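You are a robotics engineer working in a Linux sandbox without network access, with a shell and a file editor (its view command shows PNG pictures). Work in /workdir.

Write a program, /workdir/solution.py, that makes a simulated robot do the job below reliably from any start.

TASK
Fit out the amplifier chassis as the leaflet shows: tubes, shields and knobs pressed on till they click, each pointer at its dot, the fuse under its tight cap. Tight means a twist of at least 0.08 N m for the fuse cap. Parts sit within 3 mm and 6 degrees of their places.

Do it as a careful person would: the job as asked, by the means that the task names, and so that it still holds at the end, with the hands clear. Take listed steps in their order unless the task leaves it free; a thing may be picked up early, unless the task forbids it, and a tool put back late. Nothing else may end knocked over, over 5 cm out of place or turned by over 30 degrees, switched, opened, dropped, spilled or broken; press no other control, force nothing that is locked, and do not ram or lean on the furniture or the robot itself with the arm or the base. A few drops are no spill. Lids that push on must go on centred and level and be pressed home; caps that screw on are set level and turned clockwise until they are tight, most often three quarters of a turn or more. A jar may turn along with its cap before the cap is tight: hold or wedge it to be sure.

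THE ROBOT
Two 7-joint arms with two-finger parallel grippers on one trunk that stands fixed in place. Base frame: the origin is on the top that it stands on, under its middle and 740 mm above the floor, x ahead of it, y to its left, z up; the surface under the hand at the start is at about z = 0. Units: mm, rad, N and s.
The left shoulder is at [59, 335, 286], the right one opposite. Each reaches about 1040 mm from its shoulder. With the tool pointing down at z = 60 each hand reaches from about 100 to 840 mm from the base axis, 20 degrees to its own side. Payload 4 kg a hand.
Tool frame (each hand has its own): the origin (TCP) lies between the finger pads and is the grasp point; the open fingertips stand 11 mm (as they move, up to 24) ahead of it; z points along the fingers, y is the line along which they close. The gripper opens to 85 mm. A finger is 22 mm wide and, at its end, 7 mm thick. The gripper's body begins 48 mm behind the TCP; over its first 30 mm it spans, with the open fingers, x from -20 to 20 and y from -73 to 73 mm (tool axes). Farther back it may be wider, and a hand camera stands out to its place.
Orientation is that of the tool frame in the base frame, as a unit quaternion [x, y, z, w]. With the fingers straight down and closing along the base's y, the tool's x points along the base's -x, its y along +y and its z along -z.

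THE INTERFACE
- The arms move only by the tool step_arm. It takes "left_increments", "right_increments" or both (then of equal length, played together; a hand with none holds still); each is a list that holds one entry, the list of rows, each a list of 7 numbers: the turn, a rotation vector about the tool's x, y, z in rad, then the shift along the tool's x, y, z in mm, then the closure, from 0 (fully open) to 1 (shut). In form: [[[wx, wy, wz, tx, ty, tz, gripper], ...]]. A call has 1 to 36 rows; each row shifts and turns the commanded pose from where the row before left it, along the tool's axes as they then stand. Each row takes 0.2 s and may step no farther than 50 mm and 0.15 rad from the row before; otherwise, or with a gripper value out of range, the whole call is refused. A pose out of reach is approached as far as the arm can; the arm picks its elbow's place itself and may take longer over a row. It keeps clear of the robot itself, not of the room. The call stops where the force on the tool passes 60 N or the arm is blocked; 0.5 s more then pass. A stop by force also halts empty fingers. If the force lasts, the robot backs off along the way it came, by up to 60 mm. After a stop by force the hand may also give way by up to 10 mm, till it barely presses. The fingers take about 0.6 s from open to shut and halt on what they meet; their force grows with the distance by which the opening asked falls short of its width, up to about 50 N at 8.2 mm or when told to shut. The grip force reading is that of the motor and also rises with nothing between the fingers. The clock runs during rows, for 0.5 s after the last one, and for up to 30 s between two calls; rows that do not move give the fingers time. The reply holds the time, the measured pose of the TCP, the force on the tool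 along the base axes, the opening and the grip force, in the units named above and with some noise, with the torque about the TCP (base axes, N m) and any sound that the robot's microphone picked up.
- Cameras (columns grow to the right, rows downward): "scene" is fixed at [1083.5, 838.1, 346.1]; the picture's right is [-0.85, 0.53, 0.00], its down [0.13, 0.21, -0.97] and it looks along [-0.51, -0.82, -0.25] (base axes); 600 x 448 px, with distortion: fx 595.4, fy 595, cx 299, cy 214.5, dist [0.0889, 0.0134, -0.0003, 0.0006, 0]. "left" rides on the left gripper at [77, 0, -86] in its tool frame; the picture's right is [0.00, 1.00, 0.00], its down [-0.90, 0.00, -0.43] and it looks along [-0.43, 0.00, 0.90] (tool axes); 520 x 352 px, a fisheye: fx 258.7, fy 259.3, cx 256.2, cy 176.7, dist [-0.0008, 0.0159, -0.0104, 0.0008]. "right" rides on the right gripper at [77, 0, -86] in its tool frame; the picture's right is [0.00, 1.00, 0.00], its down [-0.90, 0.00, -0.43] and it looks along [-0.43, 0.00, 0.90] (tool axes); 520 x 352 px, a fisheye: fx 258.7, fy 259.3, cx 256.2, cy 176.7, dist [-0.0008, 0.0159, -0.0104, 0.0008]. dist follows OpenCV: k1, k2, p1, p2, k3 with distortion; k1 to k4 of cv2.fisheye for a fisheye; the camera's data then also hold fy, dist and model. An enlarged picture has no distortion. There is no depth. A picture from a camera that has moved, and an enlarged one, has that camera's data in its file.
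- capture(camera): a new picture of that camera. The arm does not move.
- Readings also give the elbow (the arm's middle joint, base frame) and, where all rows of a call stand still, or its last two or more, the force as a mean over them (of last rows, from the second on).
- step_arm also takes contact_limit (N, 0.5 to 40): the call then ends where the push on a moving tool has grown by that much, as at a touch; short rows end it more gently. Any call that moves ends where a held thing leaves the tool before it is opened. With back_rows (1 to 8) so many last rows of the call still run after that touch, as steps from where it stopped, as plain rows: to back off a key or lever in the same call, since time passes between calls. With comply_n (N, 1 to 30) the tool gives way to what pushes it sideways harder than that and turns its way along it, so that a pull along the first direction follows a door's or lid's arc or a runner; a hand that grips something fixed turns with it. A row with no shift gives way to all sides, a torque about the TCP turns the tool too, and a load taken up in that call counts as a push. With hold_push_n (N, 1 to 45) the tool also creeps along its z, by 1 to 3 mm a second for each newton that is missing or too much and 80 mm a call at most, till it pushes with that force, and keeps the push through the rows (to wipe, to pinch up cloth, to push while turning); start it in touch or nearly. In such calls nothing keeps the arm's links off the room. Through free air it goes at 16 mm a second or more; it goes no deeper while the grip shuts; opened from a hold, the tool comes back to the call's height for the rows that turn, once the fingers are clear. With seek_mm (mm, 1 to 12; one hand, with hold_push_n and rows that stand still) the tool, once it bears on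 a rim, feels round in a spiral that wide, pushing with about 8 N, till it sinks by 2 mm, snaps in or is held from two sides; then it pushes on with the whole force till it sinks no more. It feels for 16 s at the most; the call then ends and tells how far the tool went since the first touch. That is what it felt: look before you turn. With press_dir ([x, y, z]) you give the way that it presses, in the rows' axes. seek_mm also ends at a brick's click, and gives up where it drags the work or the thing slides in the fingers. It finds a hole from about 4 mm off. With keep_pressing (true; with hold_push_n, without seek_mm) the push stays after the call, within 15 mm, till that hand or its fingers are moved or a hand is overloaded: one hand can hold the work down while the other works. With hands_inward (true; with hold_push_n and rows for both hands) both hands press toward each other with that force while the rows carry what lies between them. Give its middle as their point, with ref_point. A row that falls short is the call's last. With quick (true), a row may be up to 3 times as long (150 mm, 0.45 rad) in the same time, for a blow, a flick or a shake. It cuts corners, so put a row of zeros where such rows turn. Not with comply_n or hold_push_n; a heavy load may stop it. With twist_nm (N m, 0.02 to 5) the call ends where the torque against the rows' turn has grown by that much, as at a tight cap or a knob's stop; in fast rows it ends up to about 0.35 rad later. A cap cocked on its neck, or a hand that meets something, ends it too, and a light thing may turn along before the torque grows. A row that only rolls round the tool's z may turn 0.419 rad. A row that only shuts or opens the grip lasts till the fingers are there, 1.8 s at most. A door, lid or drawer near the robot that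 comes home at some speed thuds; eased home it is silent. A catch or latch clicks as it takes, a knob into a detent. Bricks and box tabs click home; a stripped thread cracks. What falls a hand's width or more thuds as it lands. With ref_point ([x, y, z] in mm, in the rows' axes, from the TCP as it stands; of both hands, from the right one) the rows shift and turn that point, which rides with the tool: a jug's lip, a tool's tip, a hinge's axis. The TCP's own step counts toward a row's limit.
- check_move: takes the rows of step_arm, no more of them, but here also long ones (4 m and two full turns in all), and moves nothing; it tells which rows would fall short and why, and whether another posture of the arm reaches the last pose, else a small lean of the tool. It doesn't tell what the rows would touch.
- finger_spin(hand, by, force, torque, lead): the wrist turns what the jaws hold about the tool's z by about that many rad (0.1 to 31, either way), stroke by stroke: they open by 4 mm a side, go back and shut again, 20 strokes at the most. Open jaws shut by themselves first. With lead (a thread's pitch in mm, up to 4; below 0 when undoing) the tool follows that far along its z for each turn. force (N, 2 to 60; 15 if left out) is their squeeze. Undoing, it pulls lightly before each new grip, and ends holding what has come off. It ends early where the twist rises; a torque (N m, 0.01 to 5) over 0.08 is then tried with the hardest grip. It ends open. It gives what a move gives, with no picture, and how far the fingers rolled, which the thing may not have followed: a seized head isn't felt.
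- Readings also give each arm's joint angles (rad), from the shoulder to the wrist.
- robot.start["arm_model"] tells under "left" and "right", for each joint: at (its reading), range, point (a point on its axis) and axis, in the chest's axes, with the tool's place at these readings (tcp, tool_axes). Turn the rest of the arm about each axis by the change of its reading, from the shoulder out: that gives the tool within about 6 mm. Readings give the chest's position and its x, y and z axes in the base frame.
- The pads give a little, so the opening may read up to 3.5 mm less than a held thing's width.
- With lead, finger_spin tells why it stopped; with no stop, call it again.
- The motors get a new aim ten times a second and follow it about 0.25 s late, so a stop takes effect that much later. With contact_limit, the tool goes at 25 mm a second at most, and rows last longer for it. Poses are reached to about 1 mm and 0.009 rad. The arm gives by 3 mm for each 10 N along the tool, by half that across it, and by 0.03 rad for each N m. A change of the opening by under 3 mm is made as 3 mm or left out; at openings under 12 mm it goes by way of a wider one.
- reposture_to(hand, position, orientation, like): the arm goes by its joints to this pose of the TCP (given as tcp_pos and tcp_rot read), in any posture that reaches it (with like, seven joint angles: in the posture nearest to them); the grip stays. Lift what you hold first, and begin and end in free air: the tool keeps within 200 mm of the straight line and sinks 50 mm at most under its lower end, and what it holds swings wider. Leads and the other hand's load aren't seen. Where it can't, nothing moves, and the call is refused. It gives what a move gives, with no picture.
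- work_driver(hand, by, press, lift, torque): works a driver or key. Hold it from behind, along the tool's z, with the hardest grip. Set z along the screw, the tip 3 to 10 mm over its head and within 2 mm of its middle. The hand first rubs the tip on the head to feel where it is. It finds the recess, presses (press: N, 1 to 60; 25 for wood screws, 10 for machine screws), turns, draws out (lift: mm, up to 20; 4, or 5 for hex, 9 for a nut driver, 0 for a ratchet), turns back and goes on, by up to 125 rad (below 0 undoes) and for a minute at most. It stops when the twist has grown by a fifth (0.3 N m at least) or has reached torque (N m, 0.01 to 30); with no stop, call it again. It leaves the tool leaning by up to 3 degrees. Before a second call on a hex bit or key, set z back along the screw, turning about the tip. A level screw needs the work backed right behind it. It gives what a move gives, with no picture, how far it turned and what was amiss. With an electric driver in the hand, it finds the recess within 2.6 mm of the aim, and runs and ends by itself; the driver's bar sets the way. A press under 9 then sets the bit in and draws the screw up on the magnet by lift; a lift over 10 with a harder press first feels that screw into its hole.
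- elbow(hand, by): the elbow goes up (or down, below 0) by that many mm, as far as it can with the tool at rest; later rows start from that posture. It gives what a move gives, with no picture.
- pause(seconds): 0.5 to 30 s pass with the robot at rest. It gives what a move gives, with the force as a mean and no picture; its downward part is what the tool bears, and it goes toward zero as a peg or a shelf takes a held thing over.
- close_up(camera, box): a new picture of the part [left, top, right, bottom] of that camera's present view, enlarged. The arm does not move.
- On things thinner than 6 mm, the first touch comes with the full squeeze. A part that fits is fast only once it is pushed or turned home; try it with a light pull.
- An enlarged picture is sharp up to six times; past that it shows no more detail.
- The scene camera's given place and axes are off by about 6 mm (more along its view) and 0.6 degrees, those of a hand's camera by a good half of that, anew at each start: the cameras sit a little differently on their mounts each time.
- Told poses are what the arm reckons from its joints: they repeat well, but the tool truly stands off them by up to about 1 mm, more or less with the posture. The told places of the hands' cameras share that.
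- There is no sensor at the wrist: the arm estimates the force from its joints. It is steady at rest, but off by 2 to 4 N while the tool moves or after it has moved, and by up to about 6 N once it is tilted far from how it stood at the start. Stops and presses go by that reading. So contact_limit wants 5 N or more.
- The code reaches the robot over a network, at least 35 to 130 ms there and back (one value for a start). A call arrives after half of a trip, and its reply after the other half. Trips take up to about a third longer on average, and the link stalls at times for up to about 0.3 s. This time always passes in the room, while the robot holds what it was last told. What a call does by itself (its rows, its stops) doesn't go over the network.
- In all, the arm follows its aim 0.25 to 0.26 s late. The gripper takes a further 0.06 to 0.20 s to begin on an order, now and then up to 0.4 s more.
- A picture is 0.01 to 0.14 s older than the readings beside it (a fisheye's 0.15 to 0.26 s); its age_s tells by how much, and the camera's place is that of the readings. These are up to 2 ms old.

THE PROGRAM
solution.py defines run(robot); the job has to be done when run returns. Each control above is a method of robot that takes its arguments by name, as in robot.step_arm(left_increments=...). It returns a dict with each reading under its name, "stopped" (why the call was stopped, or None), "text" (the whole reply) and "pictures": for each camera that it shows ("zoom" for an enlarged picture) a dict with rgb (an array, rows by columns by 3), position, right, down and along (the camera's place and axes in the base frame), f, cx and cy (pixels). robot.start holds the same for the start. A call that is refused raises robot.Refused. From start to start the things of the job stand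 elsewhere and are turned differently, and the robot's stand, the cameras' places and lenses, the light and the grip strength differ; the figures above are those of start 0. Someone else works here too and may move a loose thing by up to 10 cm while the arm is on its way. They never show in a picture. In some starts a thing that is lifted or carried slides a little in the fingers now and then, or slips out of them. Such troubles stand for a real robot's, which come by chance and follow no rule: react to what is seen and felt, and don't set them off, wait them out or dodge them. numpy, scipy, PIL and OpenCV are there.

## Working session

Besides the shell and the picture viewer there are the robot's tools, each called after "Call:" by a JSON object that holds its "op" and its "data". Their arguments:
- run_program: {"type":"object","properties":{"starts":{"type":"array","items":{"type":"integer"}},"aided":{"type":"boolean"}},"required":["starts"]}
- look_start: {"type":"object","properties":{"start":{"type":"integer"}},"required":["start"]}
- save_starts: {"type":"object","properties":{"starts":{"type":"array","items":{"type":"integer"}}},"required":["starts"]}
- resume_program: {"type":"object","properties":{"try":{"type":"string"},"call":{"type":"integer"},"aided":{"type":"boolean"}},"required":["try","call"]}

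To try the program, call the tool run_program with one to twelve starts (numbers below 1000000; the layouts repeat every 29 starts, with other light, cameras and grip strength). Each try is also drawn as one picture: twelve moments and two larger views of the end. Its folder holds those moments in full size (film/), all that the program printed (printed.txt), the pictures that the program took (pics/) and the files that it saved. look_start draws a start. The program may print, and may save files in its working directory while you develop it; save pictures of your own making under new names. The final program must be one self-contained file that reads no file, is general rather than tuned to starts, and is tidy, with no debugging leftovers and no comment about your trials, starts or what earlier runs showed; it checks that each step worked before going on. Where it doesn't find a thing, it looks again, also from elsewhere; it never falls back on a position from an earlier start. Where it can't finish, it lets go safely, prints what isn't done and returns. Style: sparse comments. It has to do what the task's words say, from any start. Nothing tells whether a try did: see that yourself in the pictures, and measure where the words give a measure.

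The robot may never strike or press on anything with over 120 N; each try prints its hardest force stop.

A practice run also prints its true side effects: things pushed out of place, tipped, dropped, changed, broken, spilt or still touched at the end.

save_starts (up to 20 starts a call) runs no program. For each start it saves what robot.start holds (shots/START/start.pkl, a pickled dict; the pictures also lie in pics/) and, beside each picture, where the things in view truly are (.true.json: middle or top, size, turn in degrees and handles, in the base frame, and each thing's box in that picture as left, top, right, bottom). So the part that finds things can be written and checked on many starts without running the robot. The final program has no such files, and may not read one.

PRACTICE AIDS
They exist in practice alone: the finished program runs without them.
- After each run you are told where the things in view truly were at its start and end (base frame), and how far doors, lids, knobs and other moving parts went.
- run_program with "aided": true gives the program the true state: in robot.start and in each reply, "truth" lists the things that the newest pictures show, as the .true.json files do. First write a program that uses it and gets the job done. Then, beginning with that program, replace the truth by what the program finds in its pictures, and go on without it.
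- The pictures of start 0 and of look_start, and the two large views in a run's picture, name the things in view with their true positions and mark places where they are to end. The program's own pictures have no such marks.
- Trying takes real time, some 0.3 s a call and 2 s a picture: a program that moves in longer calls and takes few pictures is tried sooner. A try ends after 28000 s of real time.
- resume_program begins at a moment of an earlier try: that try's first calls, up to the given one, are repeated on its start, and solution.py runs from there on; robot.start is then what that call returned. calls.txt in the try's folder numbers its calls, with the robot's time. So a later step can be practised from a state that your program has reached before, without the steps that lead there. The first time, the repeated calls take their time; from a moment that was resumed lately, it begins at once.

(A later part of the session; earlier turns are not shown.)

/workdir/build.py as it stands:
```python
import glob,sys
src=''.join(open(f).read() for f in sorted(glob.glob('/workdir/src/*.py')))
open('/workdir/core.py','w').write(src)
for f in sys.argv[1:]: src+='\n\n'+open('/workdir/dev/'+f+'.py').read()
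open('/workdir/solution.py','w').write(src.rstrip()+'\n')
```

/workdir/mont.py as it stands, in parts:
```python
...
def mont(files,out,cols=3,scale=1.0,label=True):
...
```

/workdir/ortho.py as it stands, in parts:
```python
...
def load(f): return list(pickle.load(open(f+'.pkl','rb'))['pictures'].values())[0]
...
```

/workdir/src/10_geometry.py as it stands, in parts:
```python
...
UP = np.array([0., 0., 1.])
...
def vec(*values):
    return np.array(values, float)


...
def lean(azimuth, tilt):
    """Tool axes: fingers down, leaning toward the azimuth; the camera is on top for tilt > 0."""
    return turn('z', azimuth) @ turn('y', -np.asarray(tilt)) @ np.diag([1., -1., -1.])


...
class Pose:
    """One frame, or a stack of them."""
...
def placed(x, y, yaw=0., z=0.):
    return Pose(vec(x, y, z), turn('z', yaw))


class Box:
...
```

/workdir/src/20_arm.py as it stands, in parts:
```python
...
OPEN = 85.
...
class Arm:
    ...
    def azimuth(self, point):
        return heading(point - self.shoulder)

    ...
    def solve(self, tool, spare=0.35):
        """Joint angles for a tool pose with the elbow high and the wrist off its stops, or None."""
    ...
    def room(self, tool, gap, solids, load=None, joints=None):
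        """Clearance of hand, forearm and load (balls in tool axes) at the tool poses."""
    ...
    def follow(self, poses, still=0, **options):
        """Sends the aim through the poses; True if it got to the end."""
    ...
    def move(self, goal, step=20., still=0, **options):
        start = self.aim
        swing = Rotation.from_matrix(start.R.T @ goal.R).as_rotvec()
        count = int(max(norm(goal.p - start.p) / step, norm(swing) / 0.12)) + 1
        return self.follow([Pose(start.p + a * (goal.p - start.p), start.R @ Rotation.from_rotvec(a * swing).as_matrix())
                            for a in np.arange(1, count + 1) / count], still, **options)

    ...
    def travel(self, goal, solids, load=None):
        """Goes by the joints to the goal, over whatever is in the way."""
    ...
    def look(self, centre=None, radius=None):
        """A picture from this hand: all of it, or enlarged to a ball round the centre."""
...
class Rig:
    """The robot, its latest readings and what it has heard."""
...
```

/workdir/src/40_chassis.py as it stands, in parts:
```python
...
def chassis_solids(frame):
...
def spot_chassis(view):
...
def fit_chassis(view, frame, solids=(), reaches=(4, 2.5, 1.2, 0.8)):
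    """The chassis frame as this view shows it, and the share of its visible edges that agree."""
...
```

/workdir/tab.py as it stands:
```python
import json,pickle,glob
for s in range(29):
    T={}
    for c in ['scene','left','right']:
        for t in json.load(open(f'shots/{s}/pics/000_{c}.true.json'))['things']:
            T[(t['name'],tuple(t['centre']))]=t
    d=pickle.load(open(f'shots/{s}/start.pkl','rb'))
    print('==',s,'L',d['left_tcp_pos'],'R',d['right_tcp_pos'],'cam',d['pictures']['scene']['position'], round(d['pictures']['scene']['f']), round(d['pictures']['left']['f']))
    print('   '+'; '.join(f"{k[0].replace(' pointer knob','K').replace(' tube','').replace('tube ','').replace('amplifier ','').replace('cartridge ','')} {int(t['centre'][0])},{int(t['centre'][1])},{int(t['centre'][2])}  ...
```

```bash
cd /workdir && ls runs/ runs/011_start0 && cat runs/011_start0/printed.txt && cat runs/011_start0/moves.txt | cut -c1-220 && cat mont.py && cat ortho.py && python3 tab.py | head -60
```

```text
runs/:
002_start1
004_start8
005_start0
006_start0
007_start0
008_start0
009_start0
010_start0
011_start0
011_start28

runs/011_start0:
calls.txt
film
film.png
moves.txt
pics
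printed.txt
solution.py
v001.pkl
v002.pkl
v003.pkl
v004.pkl
v005.pkl
v006.pkl
v007.pkl
v008.pkl
v009.pkl
v010.pkl
chassis 0.741462 [645.   20.7   0. ] 0.0
chassis 0.736724 [645.   21.8   0. ] 0.0
[646.58949048  21.38350952  -3.01675393] -0.33450929695823267 0.9948051948051948
1 step l 1.0 [422.7, 180.1, 389.5] e [-0.6, 0.1, -0.5] F [-0.3, -0.1, -1.3] Mz -0.08 gap 85.2 q [-0.1, 0.2, -0.7, 1.4, 0.2, 1.6, 2.6]  
2 step r 1.7 [425.7, -174.2, 390.2] e [0.3, -0.5, 0.2] F [1.4, -1.3, -1.3] Mz -0.05 gap 85.2 q [-0.1, 0.3, -0.7, 1.4, 0.2, 1.6, 2.6]  
3 repo r 9.5 [329.7, -519.9, 419.7] e [-0.3, 0.1, -0.3] F [3.3, -1.6, 0.7] Mz -0.1 gap 85.2 q [-0.6, -0.1, 0.0, 1.6, -0.0, 1.5, 0.1] ('dq', 0.0) 
4 repo l 18.5 [619.2, 258.5, 359.9] e [-0.1, 0.7, 0.0] F [-1.2, 1.5, 1.0] Mz -0.05 gap 85.2 q [0.2, 0.3, 0.0, 1.4, 0.1, 1.0, -0.3] ('dq', 0.01) 
5 step l 19.2 [619.2, 258.3, 360.1] e [-0.1, 0.5, 0.2] F [-1.1, 1.4, 1.0] Mz -0.05 gap 85.2 q [0.2, 0.3, 0.0, 1.4, 0.1, 1.0, -0.3]  
7 repo l 22.5 [617.7, 34.5, 339.9] e [0.2, -0.2, 0.0] F [1.1, 1.0, -1.4] Mz 0.0 gap 85.2 q [0.5, 0.5, -0.0, 1.2, 0.0, 1.0, -0.0] ('dq', 0.01) 
8 step l 23.3 [617.6, 34.5, 340.0] e [0.1, -0.2, 0.1] F [1.1, 0.6, -1.4] Mz -0.0 gap 85.2 q [0.5, 0.5, -0.0, 1.2, 0.0, 1.0, -0.0]  
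10 repo l 27.1 [675.4, 350.3, 330.3] e [-0.3, 0.4, 0.4] F [-0.3, 1.4, -1.0] Mz 0.11 gap 85.2 q [-0.0, 0.4, 0.0, 1.3, -0.0, 0.9, 0.0] ('dq', 0.01) 
11 step l 27.9 [675.5, 349.9, 330.1] e [-0.2, -0.0, 0.2] F [-0.3, 1.4, -1.1] Mz 0.12 gap 85.2 q [-0.0, 0.4, 0.0, 1.3, -0.0, 0.9, 0.0]  
14 repo l 30.2 [485.6, 387.3, 330.1] e [-0.4, 0.5, 0.2] F [-0.6, 1.2, -0.7] Mz 0.06 gap 85.2 q [-0.1, -0.0, 0.0, 1.9, -0.0, 0.8, 0.0] ('dq', 0.05) 
15 step l 31.0 [486.1, 386.9, 330.0] e [0.1, 0.1, 0.1] F [-0.8, 1.4, -1.2] Mz 0.02 gap 85.2 q [-0.1, -0.0, 0.0, 1.9, 0.0, 0.8, 0.0]  
18 repo l 33.7 [329.3, 519.7, 420.2] e [-0.7, -0.3, 0.2] F [0.3, -0.5, 0.5] Mz -0.01 gap 85.2 q [-0.5, -0.1, 0.1, 1.6, -0.0, 1.5, 0.1] ('dq', 0.09) 
19 repo r 36.6 [617.4, -215.6, 340.3] e [-0.1, 0.2, 0.0] F [1.2, -3.1, 0.3] Mz 0.16 gap 85.2 q [0.2, 0.3, -0.0, 1.5, 0.0, 0.9, 0.0] ('dq', 0.02) 
20 step r 37.4 [617.4, -216.1, 340.5] e [-0.1, -0.3, 0.2] F [1.3, -3.2, 0.4] Mz 0.16 gap 85.2 q [0.2, 0.3, -0.0, 1.5, 0.0, 0.9, 0.0]  
23 repo r 39.8 [616.9, -395.3, 339.6] e [0.2, 1.0, -0.7] F [1.6, -0.5, -0.1] Mz -0.07 gap 85.2 q [-0.1, 0.3, 0.0, 1.5, -0.0, 0.9, 0.0] ('dq', 0.01) 
24 step r 41.3 [617.1, -396.8, 340.2] e [0.4, -0.5, -0.1] F [1.0, -1.5, -0.6] Mz -0.07 gap 85.2 q [-0.1, 0.3, 0.0, 1.5, -0.0, 0.9, 0.0]  
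import sys,cv2,numpy as np
def mont(files,out,cols=3,scale=1.0,label=True):
    ims=[]
    for f in files:
        im=cv2.imread(f) if isinstance(f,str) else f.copy()
        if scale!=1: im=cv2.resize(im,None,fx=scale,fy=scale,interpolation=cv2.INTER_AREA if scale<1 else cv2.INTER_CUBIC)
        if label and isinstance(f,str): cv2.putText(im,f[-28:],(3,12),0,0.4,(0,255,255),1)
        ims.append(im)
    h=max(i.shape[0] for i in ims);w=max(i.shape[1] for i in ims)
    rows=(len(ims)+cols-1)//cols
    M=np.zeros((rows*h,cols*w,3),np.uint8)
    for k,i in enumerate(ims):
        r,c=divmod(k,cols);M[r*h:r*h+i.shape[0],c*w:c*w+i.shape[1]]=i
    cv2.imwrite(out,M)
if __name__=='__main__':
    mont(sys.argv[4:],sys.argv[1],int(sys.argv[2]),float(sys.argv[3]))
import pickle,numpy as np,cv2
from scipy.spatial.transform import Rotation as Rot
from lib0 import project
def load(f): return list(pickle.load(open(f+'.pkl','rb'))['pictures'].values())[0]
def fix(p,he):
    p=dict(p);Rc=np.c_[p['right'],p['down'],p['along']];p['position']=p['position']+Rc@he[:3]
    Rc=Rc@Rot.from_rotvec(np.array(he[3:])/100).as_matrix();p['right'],p['down'],p['along']=Rc.T;return p
def ortho(p,O,U,V,ur,vr,s=4,grid=10,gamma=0.6):
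    u=np.arange(ur[0],ur[1],1/s);v=np.arange(vr[0],vr[1],1/s);uu,vv=np.meshgrid(u,v)
    X=np.array(O)+uu[...,None]*np.array(U,float)+vv[...,None]*np.array(V,float)
    q=project(p,X.reshape(-1,3)).reshape(*uu.shape,2).astype(np.float32)
    im=cv2.remap(np.ascontiguousarray(p['rgb'][...,::-1]),q[...,0],q[...,1],cv2.INTER_CUBIC)
    im=(255*(im/255.)**gamma).astype(np.uint8);o=im.copy()
    if grid:
        for a in range(int(np.ceil(ur[0]/grid))*grid,int(ur[1]),grid):
            x=int((a-ur[0])*s);cv2.line(o,(x,0),(x,im.shape[0]),(255,255,0),1)
        for a in range(int(np.ceil(vr[0]/grid))*grid,int(vr[1]),grid):
            y=int((a-vr[0])*s);cv2.line(o,(0,y),(im.shape[1],y),(255,255,0),1)
        im=cv2.addWeighted(im,0.72,o,0.28,0)
        for a in range(int(np.ceil(ur[0]/grid/2))*grid*2,int(ur[1]),grid*2): cv2.putText(im,str(a),(int((a-ur[0])*s)-8,10),0,0.35,(0,255,255),1)
        for a in range(int(np.ceil(vr[0]/grid/2))*grid*2,int(vr[1]),grid*2): cv2.putText(im,str(a),(0,int((a-vr[0])*s)+3),0,0.35,(0,255,255),1)
    return im
HE0=np.array([-0.84,-4.03,-2.57,0.13,0.07,-0.57])
== 0 L [423.3, 180.0, 315.1] R [425.4, -173.7, 373.3] cam [1083.5  838.1  346.1] 595 259
   chassis 650,20,58 y90; blackK 517,433,9 y12; blackK 725,329,9 y171; fuse 780,-250,22 y94; creamK 658,241,9 y-25; fuse cap 749,384,12 y29; power 528,-212,16 y-38 t92; power 598,-337,16 y10 t92; preamp 634,-436,11 y-4 t90; preamp 737,-224,41 y94; preamp 740,-282,41 y94; rectifier 676,-287,48 y94; redK 671,302,9 y108; shield 480,364,15 y76 t90; shield 598,308,15 y10 t90; shield 619,379,15 y113 t90
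== 1 L [374.3, 471.0, 323.5] R [374.8, 35.2, 346.7] cam [ 967.4 1224.1  549.9] 520 259
   chassis 634,459,58 y90; blackK 535,850,9 y156; blackK 750,694,9 y127; fuse 737,203,22 y96; creamK 670,685,9 y-31; fuse cap 733,760,12 y-108; power 502,68,16 y-156 t92; power 628,220,54 y96; preamp 619,21,11 y-158 t90; preamp 693,227,41 y96; preamp 699,170,41 y96; rectifier 634,163,48 y96; redK 663,771,9 y106; shield 349,778,15 y-7 t90; shield 527,779,15 y15 t90; shield 556,687,15 y-124 t90
== 2 L [401.4, 224.4, 283.9] R [498.6, -216.0, 289.8] cam [1428.2  881.2  690. ] 615 259
   chassis 670,44,58 y101; leaflet 416,60,133 y92; blackK 719,394,9 y174; blackK 770,275,9 y-149; creamK 686,275,9 y73; fuse cap 804,390,12 y-57; power 552,-398,16 y167 t92; power 558,-263,16 y21 t92; preamp 645,-428,11 y106 t90; preamp 705,-267,41 y82; preamp 713,-209,41 y82; rectifier 640,-258,48 y82; redK 586,346,9 y28; shield 496,363,15 y-94 t90; shield 582,404,15 y-17 t90; shield 598,289,15 y-14 t90
== 3 L [393.4, 439.8, 373.4] R [372.0, 55.3, 278.0] cam [1464.3 1412.6  387.7] 615 259
   chassis 575,520,58 y83; blackK 733,695,9 y27; blackK 745,893,9 y-171; fuse 672,244,22 y90; creamK 570,757,9 y157; fuse cap 745,834,12 y-33; power 460,262,16 y-74 t92; power 510,83,16 y-154 t92; preamp 602,90,11 y-74 t90; preamp 630,215,41 y90; preamp 630,273,41 y90; rectifier 565,215,48 y90; redK 563,850,9 y-33; shield 408,829,15 y-14 t90; shield 498,823,15 y33 t90; shield 650,772,32 y64
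== 4 L [363.8, 693.3, 289.1] R [445.3, -112.8, 328.0] cam [1214.5 -729.8  502. ] 609 259
   chassis 700,70,58 y90; blackK 753,370,9 y-163; blackK 830,274,9 y82; fuse 772,-206,22 y90; creamK 647,295,9 y-117; fuse cap 819,324,12 y71; power 608,-169,16 y18 t92; power 669,-369,16 y-13 t92; preamp 703,-138,11 y93 t90; preamp 730,-293,41 y90; preamp 730,-235,41 y90; rectifier 665,-235,48 y90; redK 695,379,9 y114; shield 530,451,32 y55; shield 572,348,32 y98; shield 749,295,15 y-62 t90
== 5 L [326.4, 187.4, 373.3] R [427.6, -168.2, 351.1] cam [1095.4 -759.8  536.6] 492 259
   chassis 650,20,58 y90; blackK 530,385,9 y14; blackK 767,281,9 y15; fuse 722,-256,22 y90; creamK 637,275,9 y30; fuse cap 725,410,12 y-163; power 558,-230,16 y-20 t92; power 656,-431,16 y-93 t92; preamp 680,-285,41 y90; preamp 695,-184,11 y77 t90; preamp 710,-408,11 y103 t90; rectifier 615,-285,48 y90; redK 718,340,9 y-177; shield 425,329,15 y25 t90; shield 561,261,15 y-93 t90; shield 712,278,32 y112
== 6 L [449.3, 500.9, 308.0] R [376.0, 21.2, 330.5] cam [1514.6 1713.9  773.4] 615 259
   chassis 646,416,58 y90; leaflet 407,370,133 y87; blackK 549,725,9 y-108; blackK 774,529,9 y-102; creamK 626,707,9 y73; fuse cap 764,803,12 y80; power 564,-25,16 y-114 t92; power 565,157,16 y7 t92; preamp 688,-39,11 y-120 t90; preamp 705,115,41 y88; preamp 706,173,41 y88; rectifier 640,116,48 y88; redK 723,728,9 y-5; shield 465,735,15 y39 t90; shield 572,651,15 y4 t90; shield 639,766,15 y-173 t90
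== 7 L [414.4, 199.3, 357.2] R [444.5, -117.6, 272.8] cam [1081.5 1179.6  565.9] 615 259
   chassis 745,72,58 y89; leaflet 448,96,133 y91; blackK 697,431,9 y148; blackK 740,294,9 y52; creamK 610,297,9 y-99; fuse cap 794,374,12 y106; power 603,-176,16 y-38 t92; power 634,-353,16 y31 t92; preamp 700,-387,11 y101 t90; preamp 763,-243,41 y83; preamp 770,-185,41 y83; rectifier 599,-290,16 y-51 t93; redK 725,360,9 y111; shield 455,386,15 y-176 t90; shield 522,407,15 y84 t90; shield 593,354,15 y32 t90
== 8 L [469.9, 503.2, 281.5] R [373.8, 43.5, 320.8] cam [1228.5 1114.   384.5] 565 259
   chassis 643,419,58 y90; leaflet 396,470,133 y90; blackK 611,783,9 y65; blackK 796,697,9 y-78; fuse 722,144,22 y90; creamK 544,661,9 y81; fuse cap 754,782,12 y-105; power 564,182,16 y14 t92; power 572,-5,16 y-35 t92; preamp 640,-9,11 y77 t90; preamp 680,56,41 y-91; rectifier 516,96,17 y89 t90; redK 702,722,9 y111; shield 446,788,15 y-26 t90; shield 509,714,15 y170 t90; shield 606,668,15 y81 t90
== 9 L [383.3, 590.4, 329.7] R [376.4, 4.4, 300.2] cam [1136.4 1146.3  457.2] 529 259
   chassis 650,356,58 y89; blackK 518,666,9 y-175; blackK 806,626,9 y-176; fuse 732,91,22 y87; creamK 646,572,9 y-69; fuse cap 744,688,12 y-147; power 627,127,54 y87; power 632,-73,16 y-158 t92; preamp 689,65,41 y87; preamp 692,123,41 y87; preamp 694,-35,11 y-11 t90; rectifier 624,69,48 y87; redK 681,697,9 y146; shield 429,773,15 y46 t90; shield 582,612,32 y73; shield 591,676,32 y112
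== 10 L [335.5, 169.8, 363.9] R [437.3, -142.2, 276.1] cam [1199.7  662.1  458.1] 523 259
   chassis 616,24,58 y88; blackK 754,309,9 y26; blackK 798,228,9 y-31; fuse 740,-264,22 y91; creamK 617,277,9 y66; fuse cap 682,386,12 y24; power 560,-217,16 y2 t92; power 635,-353,54 y91; preamp 693,-435,11 y-129 t90; preamp 698,-235,41 y91; preamp 699,-293,41 y91; rectifier 634,-295,48 y91; redK 691,324,9 y132; shield 456,360,15 y-81 t90; shield 534,272,15 y105 t90; shield 569,350,15 y124 t90
== 11 L [461.5, 286.6, 309.6] R [435.1, -149.4, 272.5] cam [ 993.  -829.3  536.7] 550 259
   chassis 700,70,58 y90; blackK 734,449,9 y-90; blackK 843,222,9 y70; fuse 772,-206,22 y90; creamK 707,320,9 y156; fuse cap 780,346,12 y137; power 559,-196,16 y-88 t92; power 688,-393,16 y-113 t92; preamp 709,-340,11 y-157 t90; preamp 730,-235,41 y90; preamp 746,-135,11 y-178 t90; rectifier 601,-268,16 y-103 t93; redK 778,402,9 y159; shield 505,448,15 y161 t90; shield 509,369,15 y-171 t90; shield 636,344,15 y39 t90
== 12 L [429.8, 162.9, 325.5] R [423.0, -180.9, 309.6] cam [1554.1 1310.   834.6] 615 259
   chassis 697,13,58 y98; leaflet 399,80,133 y91; blackK 646,328,9 y119; blackK 750,248,9 y-78; creamK 641,247,9 y62; fuse cap 756,406,12 y175; power 499,-224,16 y-105 t92; power 657,-419,16 y-115 t92; preamp 688,-281,41 y90; preamp 688,-223,41 y90; preamp 689,-339,41 y90; rectifier 559,-313,16 y75 t93; redK 548,329,9 y111; shield 398,402,15 y-132 t90; shield 570,259,15 y-71 t90; shield 588,387,15 y1 t90
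== 13 L [392.9, 535.5, 348.6] R [375.0, 31.4, 295.2] cam [1172.4 1141.3  367.6] 530 259
   chassis 608,413,58 y91; blackK 635,792,9 y-128; blackK 737,667,9 y99; fuse 722,144,22 y90; creamK 672,664,9 y167; fuse cap 796,797,12 y-133; power 559,174,16 y1 t92; power 585,-25,16 y-90 t92; preamp 647,-28,11 y45 t90; preamp 680,115,41 y90; preamp 680,173,41 y90; rectifier 615,115,48 y90; redK 659,735,9 y98; shield 482,746,15 y85 t90; shield 546,784,15 y-114 t90; shield 560,650,15 y-24 t90
== 14 L [404.7, 218.3, 292.1] R [447.8, -104.7, 308.6] cam [1323.   648.   574.7] 505 259
   chassis 700,70,58 y90; blackK 774,458,9 y-88; blackK 832,294,9 y-59; fuse 828,-245,22 y88; creamK 765,331,9 y-21; fuse cap 748,403,12 y-112; power 555,-96,16 y-37 t92; power 702,-379,16 y-104 t92; preamp 782,-370,11 y176 t90; preamp 785,-272,41 y88; preamp 787,-214,41 y88; rectifier 658,-286,16 y172 t93; redK 682,389,9 y151; shield 595,365,15 y-110 t90; shield 600,465,15 y41 t90; shield 628,281,15 y-4 t90
== 15 L [434.7, 593.1, 308.4] R [376.4, 8.2, 275.1] cam [ 859.  1283.4  453.9] 538 259
   chassis 587,476,58 y88; blackK 607,809,9 y100; blackK 713,714,9 y45; fuse 695,208,22 y94; creamK 573,721,9 y-32; fuse cap 711,794,12 y-65; power 433,252,16 y-29 t92; power 595,113,54 y94; preamp 586,20,11 y75 t90; preamp 651,234,41 y94; preamp 656,176,41 y94; rectifier 512,132,16 y-89 t93; redK 517,721,9 y136; shield 395,831,15 y-16 t90; shield 526,789,32 y97; shield 642,746,32 y87
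== 16 L [398.8, 227.8, 295.3] R [420.6, -188.3, 377.8] cam [1298.4  592.   441.5] 530 259
   chassis 713,28,58 y94; blackK 737,373,9 y136; blackK 755,276,9 y16; fuse 751,-286,22 y81; creamK 600,273,9 y-177; fuse cap 698,285,12 y159; power 565,-124,16 y-29 t92; power 631,-354,54 y81; preamp 695,-365,41 y81; preamp 704,-308,41 y81; preamp 714,-250,41 y81; rectifier 640,-297,48 y81; redK 653,346,9 y-162; shield 518,379,15 y5 t90; shield 545,187,15 y177 t90; shield 548,281,15 y-89 t90
== 17 L [504.4, 372.7, 321.8] R [366.5, -85.3, 363.1] cam [1586.9  916.7  497.5] 615 259
   chassis 665,83,58 y92; blackK 802,399,9 y123; blackK 805,323,9 y-67; fuse 772,-206,22 y90; creamK 726,332,9 y62; fuse cap 776,480,12 y-149; power 583,-159,16 y-11 t92; power 679,-365,16 y-31 t92; preamp 708,-136,11 y-173 t90; preamp 730,-235,41 y90; preamp 753,-351,11 y-67 t90; rectifier 568,-260,17 y90 t90; redK 744,394,9 y137; shield 463,429,15 y-11 t90; shield 633,398,15 y158 t90; shield 634,326,15 y-164 t90
== 18 L [484.5, 245.5, 271.8] R [430.7, -160.9, 291.9] cam [1125.2  821.4  397.4] 574 259
   chassis 648,26,58 y83; blackK 595,351,9 y-172; blackK 808,222,9 y-126; fuse 736,-247,22 y93; creamK 720,277,9 y70; fuse cap 747,407,12 y28; power 608,-435,16 y-136 t92; power 627,-225,54 y93; preamp 686,-415,11 y49 t90; preamp 692,-221,41 y93; preamp 695,-279,41 y93; rectifier 556,-260,16 y15 t93; redK 744,347,9 y113; shield 472,399,15 y12 t90; shield 522,339,32 y83; shield 582,264,15 y138 t90
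== 19 L [447.8, 486.3, 314.7] R [376.2, -0.3, 372.3] cam [1033.8 1121.8  547.6] 448 259
   chassis 649,368,58 y84; leaflet 398,418,133 y90; blackK 720,594,9 y69; blackK 732,779,9 y174; creamK 639,602,9 y175; fuse cap 722,656,12 y150; power 556,31,16 y-159 t92; power 633,100,54 y93; preamp 691,-90,11 y-3 t90; preamp 698,103,41 y93; preamp 701,45,41 y93; rectifier 636,42,48 y93; redK 627,649,9 y87; shield 494,718,15 y-91 t90; shield 551,693,32 y76; shield 556,623,15 y126 t90
== 20 L [480.0, 254.0, 343.1] R [445.9, -604.8, 283.9] cam [1390.7 1123.4  513.7] 615 259
   chassis 666,73,58 y90; blackK 756,395,9 y140; blackK 797,300,9 y126; fuse 772,-206,22 y90; creamK 704,320,9 y61; fuse cap 788,448,12 y113; power 652,-368,16 y-9 t92; power 665,-177,54 y90; preamp 714,-340,11 y-156 t90; preamp 730,-235,41 y90; preamp 730,-131,11 y78 t90; rectifier 665,-235,48 y90; redK 595,387,9 y92; shield 503,397,15 y153 t90; shield 610,484,15 y34 t90; shield 650,360,15 y-96 t90
== 21 L [502.4, 206.9, 290.8] R [444.9, -116.2, 305.8] cam [1137.5  714.3  507. ] 503 259
   chassis 689,6,58 y92; blackK 690,228,9 y170; blackK 768,401,9 y173; fuse 761,-253,22 y93; creamK 546,160,9 y-108; fuse cap 775,324,12 y-21; power 412,-216,16 y-167 t92; power 576,-336,44 y38; preamp 683,-402,11 y-108 t90; preamp 718,-226,41 y93; preamp 721,-284,41 y93; rectifier 565,-254,16 y-6 t93; redK 627,355,9 y-22; shield 493,363,15 y107 t90; shield 553,258,15 y-100 t90; shield 561,351,15 y74 t90
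== 22 L [406.0, 215.8, 320.2] R [439.8, -133.8, 290.9] cam [1120.  -735.9  559.3] 520 259
   chassis 700,70,58 y90; blackK 770,328,9 y52; blackK 832,454,9 y-26; fuse 772,-206,22 y90; creamK 698,328,9 y142; fuse cap 835,307,12 y99; power 606,-161,16 y177 t92; power 773,-350,16 y-114 t92; preamp 730,-293,41 y90; preamp 730,-235,41 y90; preamp 738,-136,11 y174 t90; rectifier 594,-229,16 y-111 t93; redK 709,390,9 y140; shield 439,381,15 y26 t90; shield 523,405,15 y-2 t90; shield 632,321,15 y60 t90
== 23 L [455.8, 598.2, 298.3] R [519.6, -449.9, 325.5] cam [1358.2 1028.6  618.7] 553 259
   chassis 753,401,58 y93; blackK 775,688,9 y122; blackK 844,664,9 y-31; fuse 772,144,22 y90; creamK 600,556,9 y141; fuse cap 792,744,12 y-138; power 569,197,16 y-3 t92; power 685,10,16 y-103 t92; preamp 704,-34,11 y-54 t90; preamp 730,115,41 y90; preamp 730,173,41 y90; rectifier 606,90,16 y93 t93; redK 613,761,9 y154; shield 599,708,32 y109; shield 623,632,32 y104; shield 686,802,15 y91 t90
== 24 L [351.7, 133.0, 375.5] R [425.8, -173.2, 357.7] cam [1197.6  710.8  445.4] 555 259
   chassis 626,11,58 y91; blackK 672,334,9 y18; blackK 800,249,9 y-53; fuse 774,-288,22 y82; creamK 638,237,9 y-112; fuse cap 718,400,12 y-31; power 596,-344,16 y136 t92; power 672,-243,54 y82; preamp 690,-433,11 y2 t90; preamp 728,-310,41 y82; preamp 737,-253,41 y82; rectifier 664,-301,48 y82; redK 765,327,9 y-52; shield 563,258,15 y114 t90; shield 564,337,32 y105; shield 569,400,15 y160 t90
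== 25 L [410.0, 208.5, 338.5] R [433.0, -154.3, 295.5] cam [1021.6 1145.7  650.6] 615 259
   chassis 678,0,58 y88; leaflet 396,70,133 y90; blackK 673,343,9 y56; blackK 719,275,9 y135; creamK 670,218,9 y47; fuse cap 783,302,12 y178; power 542,-373,17 y91 t89; power 644,-234,54 y90; preamp 655,-428,11 y-96 t90; preamp 709,-292,41 y90; preamp 709,-234,41 y90; rectifier 479,-202,16 y-108 t93; redK 759,351,9 y171; shield 367,334,15 y11 t90; shield 509,373,15 y10 t90; shield 588,301,15 y58 t90
== 26 L [455.6, 558.4, 333.1] R [373.7, 43.3, 320.5] cam [1184.1 1165.5  466.4] 607 259
   chassis 667,480,58 y88; blackK 547,863,9 y-76; blackK 578,757,9 y155; fuse 675,162,22 y70; creamK 618,703,9 y-152; fuse cap 687,817,12 y135; power 474,235,16 y-57 t92; power 501,57,16 y-158 t92; preamp 597,50,11 y133 t90; preamp 626,149,41 y70; preamp 636,249,11 y76 t90; rectifier 565,171,48 y70; redK 632,777,9 y100; shield 436,834,15 y145 t90; shield 495,663,15 y-91 t90; shield 524,754,15 y-90 t90
== 27 L [405.5, 494.3, 293.7] R [375.7, 20.4, 377.4] cam [ 970.4 1264.1  518.2] 484 259
   chassis 637,457,58 y92; leaflet 349,550,133 y91; blackK 653,855,9 y-149; blackK 726,697,9 y-171; creamK 644,712,9 y114; fuse cap 700,800,12 y163; power 529,16,16 y-92 t92; power 565,223,54 y90; preamp 630,165,41 y90; preamp 630,223,41 y90; preamp 653,35,11 y-172 t90; rectifier 500,97,16 y-156 t93; redK 616,766,9 y123; shield 493,681,15 y-70 t90; shield 525,759,15 y-167 t90; shield 536,834,15 y-81 t90
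== 28 L [411.3, 455.5, 338.4] R [374.8, 39.5, 329.1] cam [1119.2 1268.1  531.1] 606 259
   chassis 558,520,58 y-91; blackK 559,872,9 y177; blackK 692,634,9 y93; fuse 672,244,22 y90; creamK 587,800,9 y37; fuse cap 674,846,12 y-109; power 461,267,16 y13 t92; power 506,112,16 y-168 t92; preamp 630,215,41 y90; preamp 630,273,41 y90; preamp 652,82,11 y-131 t90; rectifier 565,215,48 y90; redK 695,737,9 y144; shield 444,885,15 y-15 t90; shield 461,821,32 y77; shield 521,736,32 y81
```

```bash
cd /workdir && cat > showv.py <<'E'
import sys,pickle,glob,cv2,numpy as np
from mont import mont
def lv(f): return pickle.load(open(f,'rb'))
if __name__=='__main__':
    d=sys.argv[1];cols=int(sys.argv[2]);sc=float(sys.argv[3]);ns=sys.argv[4:]
    fs=[f'{d}/v{int(n):03d}.pkl' for n in ns] if ns else sorted(glob.glob(d+'/v*.pkl'))
    ims=[]
    for f in fs:
        v=lv(f);im=np.ascontiguousarray(v['pic']['rgb'][...,::-1]);cv2.putText(im,f[-8:-4]+' '+str(v['tag'])+' '+str(v['note'] or ''),(3,12),0,0.45,(0,255,255),1);ims.append(im)
    mont(ims,'v/m.png',cols,sc)
E
python3 showv.py runs/011_start0 4 0.9; python3 -c "
import pickle;v=pickle.load(open('runs/011_start0/v003.pkl','rb'));print({k:(x if k!='rgb' else x.shape) for k,x in v['pic'].items()});print(v['truth'])"
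```

```text
{'position': array([708.1, 351.3, 440.2]), 'right': array([ 3.040e-02, -9.995e-01,  6.000e-04]), 'down': array([-0.9995, -0.0304,  0.0065]), 'along': array([-6.5e-03, -8.0e-04, -1.0e+00]), 'f': 373.8, 'cx': 260.3, 'cy': 259.1, 'age_s': 0.161, 'rgb': (520, 520, 3)}
[{'name': 'amplifier chassis', 'centre': [650.0, 20.0, 58.0], 'size': [360.0, 190.0, 115.0], 'yaw': 90.0, 'tilt': 0, 'foot_top_z': [0.0, 115.0]}, {'name': 'cartridge fuse', 'centre': [780.0, -250.0, 22.0], 'size': [6.0, 6.0, 32.0], 'yaw': 94.0, 'tilt': 0, 'foot_top_z': [6.0, 38.0]}, {'name': 'rectifier tube', 'centre': [676.0, -287.0, 48.0], 'size': [33.0, 33.0, 76.0], 'yaw': 94.0, 'tilt': 0, 'foot_top_z': [10.0, 86.0]}, {'name': 'power tube', 'centre': [598.0, -337.0, 16.0], 'size': [33.0, 33.0, 88.0], 'yaw': 10.0, 'tilt': 92, 'foot_top_z': [-5.0, 37.0]}, {'name': 'power tube', 'centre': [528.0, -212.0, 16.0], 'size': [33.0, 33.0, 88.0], 'yaw': -38.0, 'tilt': 92, 'foot_top_z': [-5.0, 37.0]}, {'name': 'preamp tube', 'centre': [634.0, -436.0, 11.0], 'size': [22.0, 22.0, 55.0], 'yaw': -4.0, 'tilt': 90, 'foot_top_z': [0.0, 22.0]}, {'name': 'preamp tube', 'centre': [740.0, -282.0, 41.0], 'size': [22.0, 22.0, 55.0], 'yaw': 94.0, 'tilt': 0, 'foot_top_z': [13.0, 68.0]}, {'name': 'preamp tube', 'centre': [737.0, -224.0, 41.0], 'size': [22.0, 22.0, 55.0], 'yaw': 94.0, 'tilt': 0, 'foot_top_z': [13.0, 68.0]}, {'name': 'tube shield', 'centre': [598.0, 308.0, 15.0], 'size': [30.0, 30.0, 63.0], 'yaw': 10.0, 'tilt': 90, 'foot_top_z': [0.0, 30.0]}, {'name': 'tube shield', 'centre': [480.0, 364.0, 15.0], 'size': [30.0, 30.0, 63.0], 'yaw': 76.0, 'tilt': 90, 'foot_top_z': [0.0, 30.0]}, {'name': 'tube shield', 'centre': [619.0, 379.0, 15.0], 'size': [30.0, 30.0, 63.0], 'yaw': 113.0, 'tilt': 90, 'foot_top_z': [0.0, 30.0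]}, {'name': 'fuse cap', 'centre': [749.0, 384.0, 12.0], 'size': [26.0, 26.0, 24.0], 'yaw': 29.0, 'tilt': 0, 'foot_top_z': [0.0, 24.0]}, {'name': 'red pointer knob', 'centre': [671.0, 302.0, 9.0], 'size': [28.0, 28.0, 18.0], 'yaw': 108.0, 'tilt': 0, 'foot_top_z': [0.0, 19.0]}, {'name': 'black pointer knob', 'centre': [725.0, 329.0, 9.0], 'size': [28.0, 28.0, 18.0], 'yaw': 171.0, 'tilt': 0, 'foot_top_z': [0.0, 19.0]}, {'name': 'black pointer knob', 'centre': [517.0, 433.0, 9.0], 'size': [28.0, 28.0, 18.0], 'yaw': 12.0, 'tilt': 0, 'foot_top_z': [0.0, 19.0]}, {'name': 'cream pointer knob', 'centre': [658.0, 241.0, 9.0], 'size': [28.0, 28.0, 18.0], 'yaw': -25.0, 'tilt': 0, 'foot_top_z': [0.0, 19.0]}]
```

View /workdir/v/m.png

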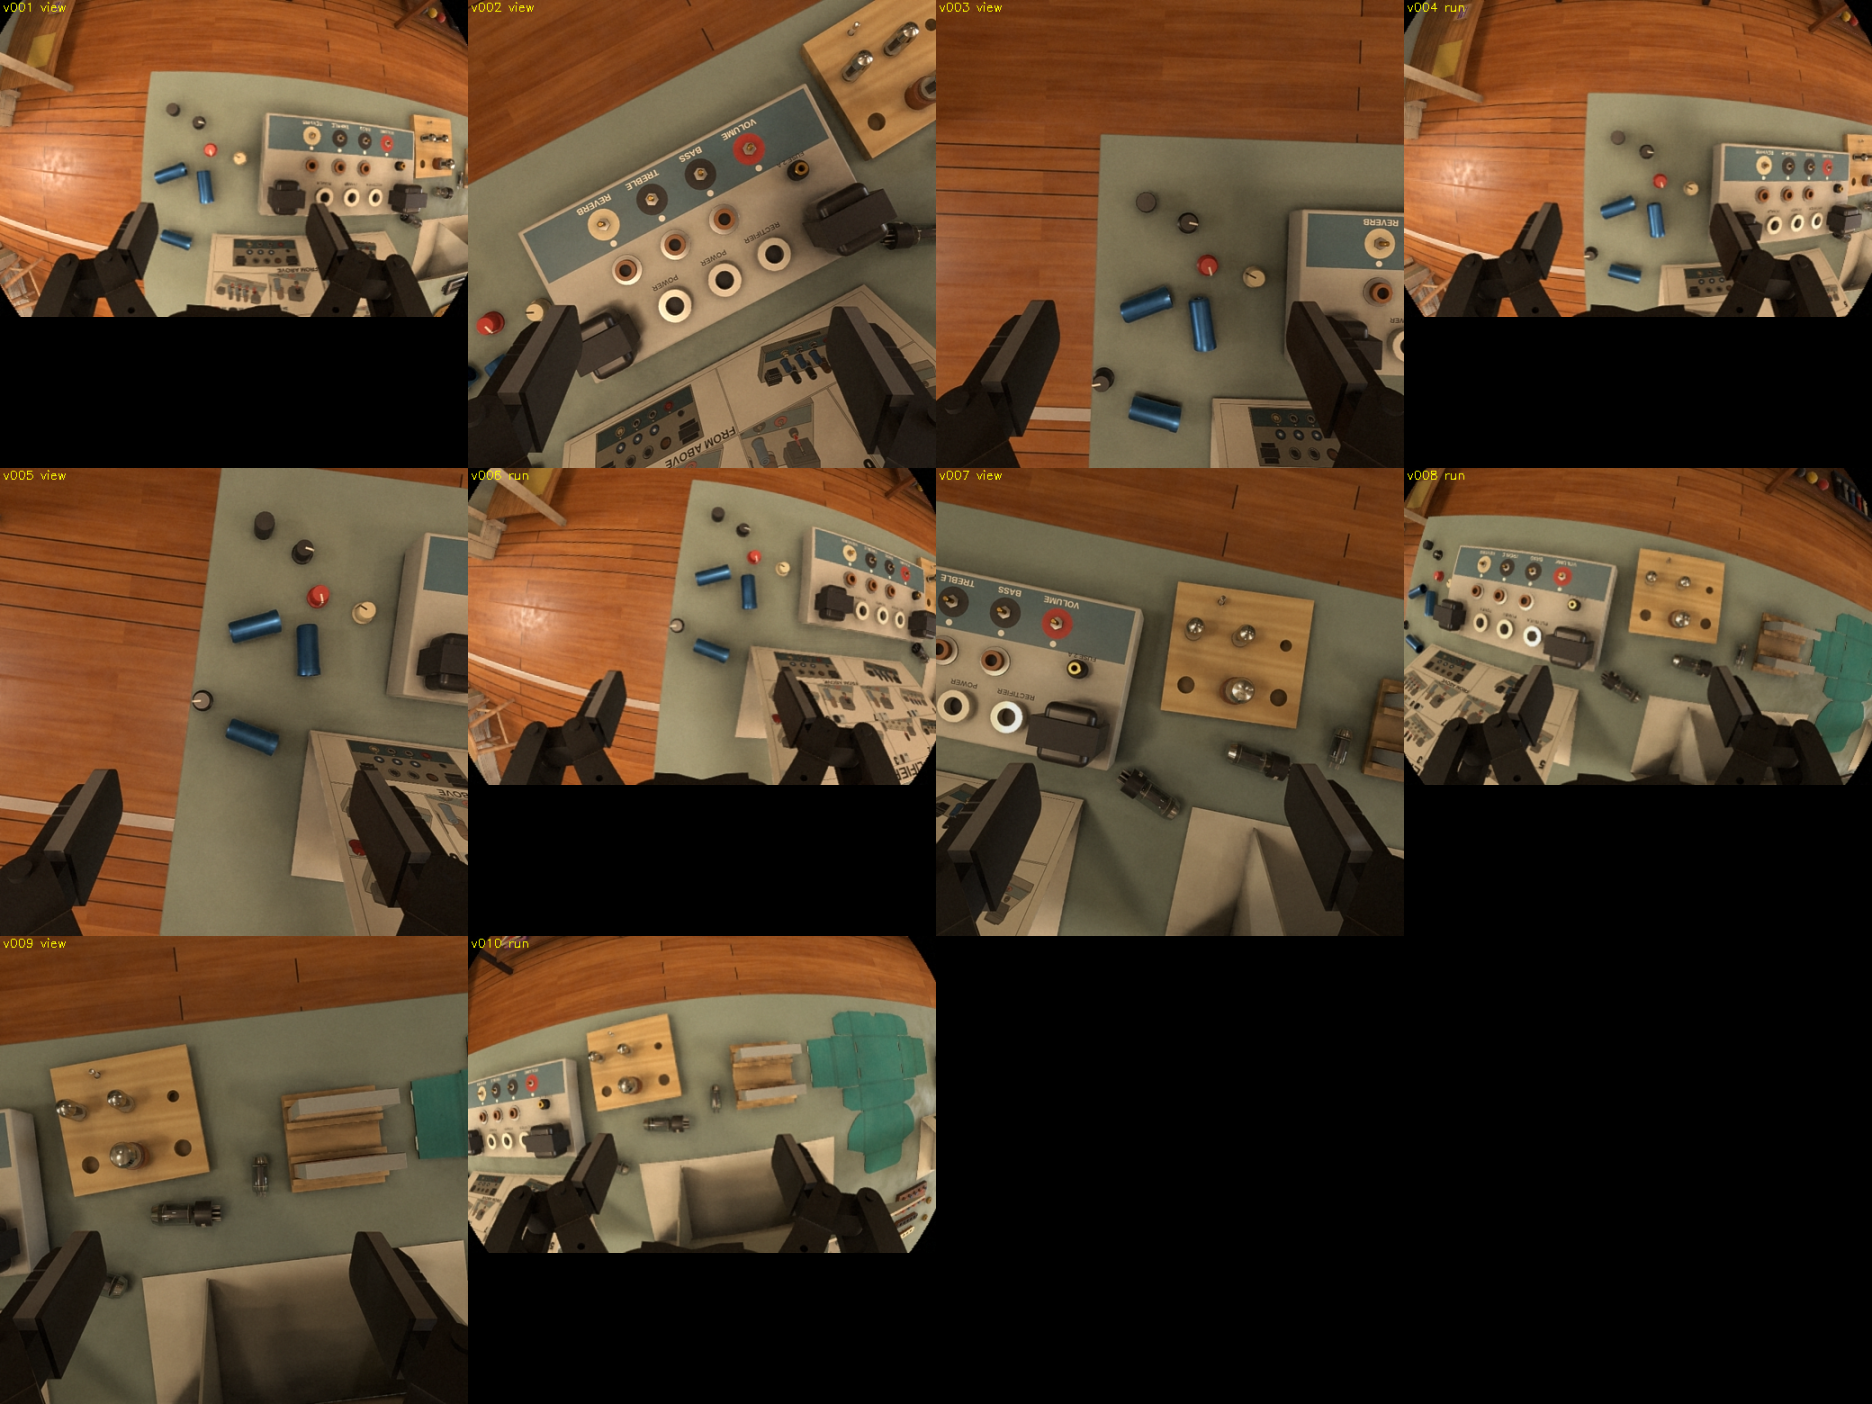

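```bash
cd /workdir && cat > dev/survey.py <<'E'
def vantage(arm,target,dist,solids,opts):
    for az,tilt in opts:
        R=lean(arm.azimuth(target)+az,tilt);tool=Pose(np.zeros(3),R);cam=tool@arm.camera
        tool=tool+(target-dist*cam.z-cam.p)
        if arm.room(tool,OPEN,solids)>15 and arm.solve(tool) is not None:
            return tool
def run(robot):
    rig=Rig(robot);L,Rt=rig.arms
    high=[Box(placed(0,0),(250,1200),(-1200,1200),(0,285))]
    for a in rig.arms: a.move(a.aim+max(0,390-a.aim.p[2])*UP,40)
    Rt.travel(Pose(vec(330,-520,420),lean(-30,10)),high)
    def view(arm,target,dist,opts,radius=None):
        t=vantage(arm,target,dist,high,opts)
        if t is None: print('no vantage',target);return
        arm.travel(t,high);arm.follow([],still=1)
        return arm.look() if radius is None else arm.look(target,radius)
    v=view(L,vec(650,260,0),470,[(10,25)])
    score,C=spot_chassis(v);print('chassis',score,C.p,C.yaw)
    opts=[(0,t) for t in (25,32,40,48,55)]
    v=view(L,C.p,450,opts,260)
    score,C=spot_chassis(v);print('chassis',score,C.p,C.yaw)
    C,share=fit_chassis(v,C,chassis_solids(C)[1:5]);print(C.p,C.yaw,share)
    C.p[2]=0
    for dx,dy in((60,330),(-130,370)):
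        v=view(L,C.p+vec(dx,dy,0),440,opts,270);L.look()
    view(L,vec(450,C.p[1]+120,0),600,opts)
    arm=L if C.p[1]>250 else Rt
    if arm is Rt: L.travel(Pose(vec(330,520,420),lean(30,10)),high)
    view(arm,vec(450,C.p[1]-200,0),600,opts)
    view(arm,vec(450,C.p[1]-480,0),600,opts)
    for dx,dy in((0,-230),(0,-420),(-130,-260)):
        v=view(arm,C.p+vec(dx,dy,0),450,opts,270);arm.look()
E
python3 build.py hooks survey
```

```text
(no output)
```

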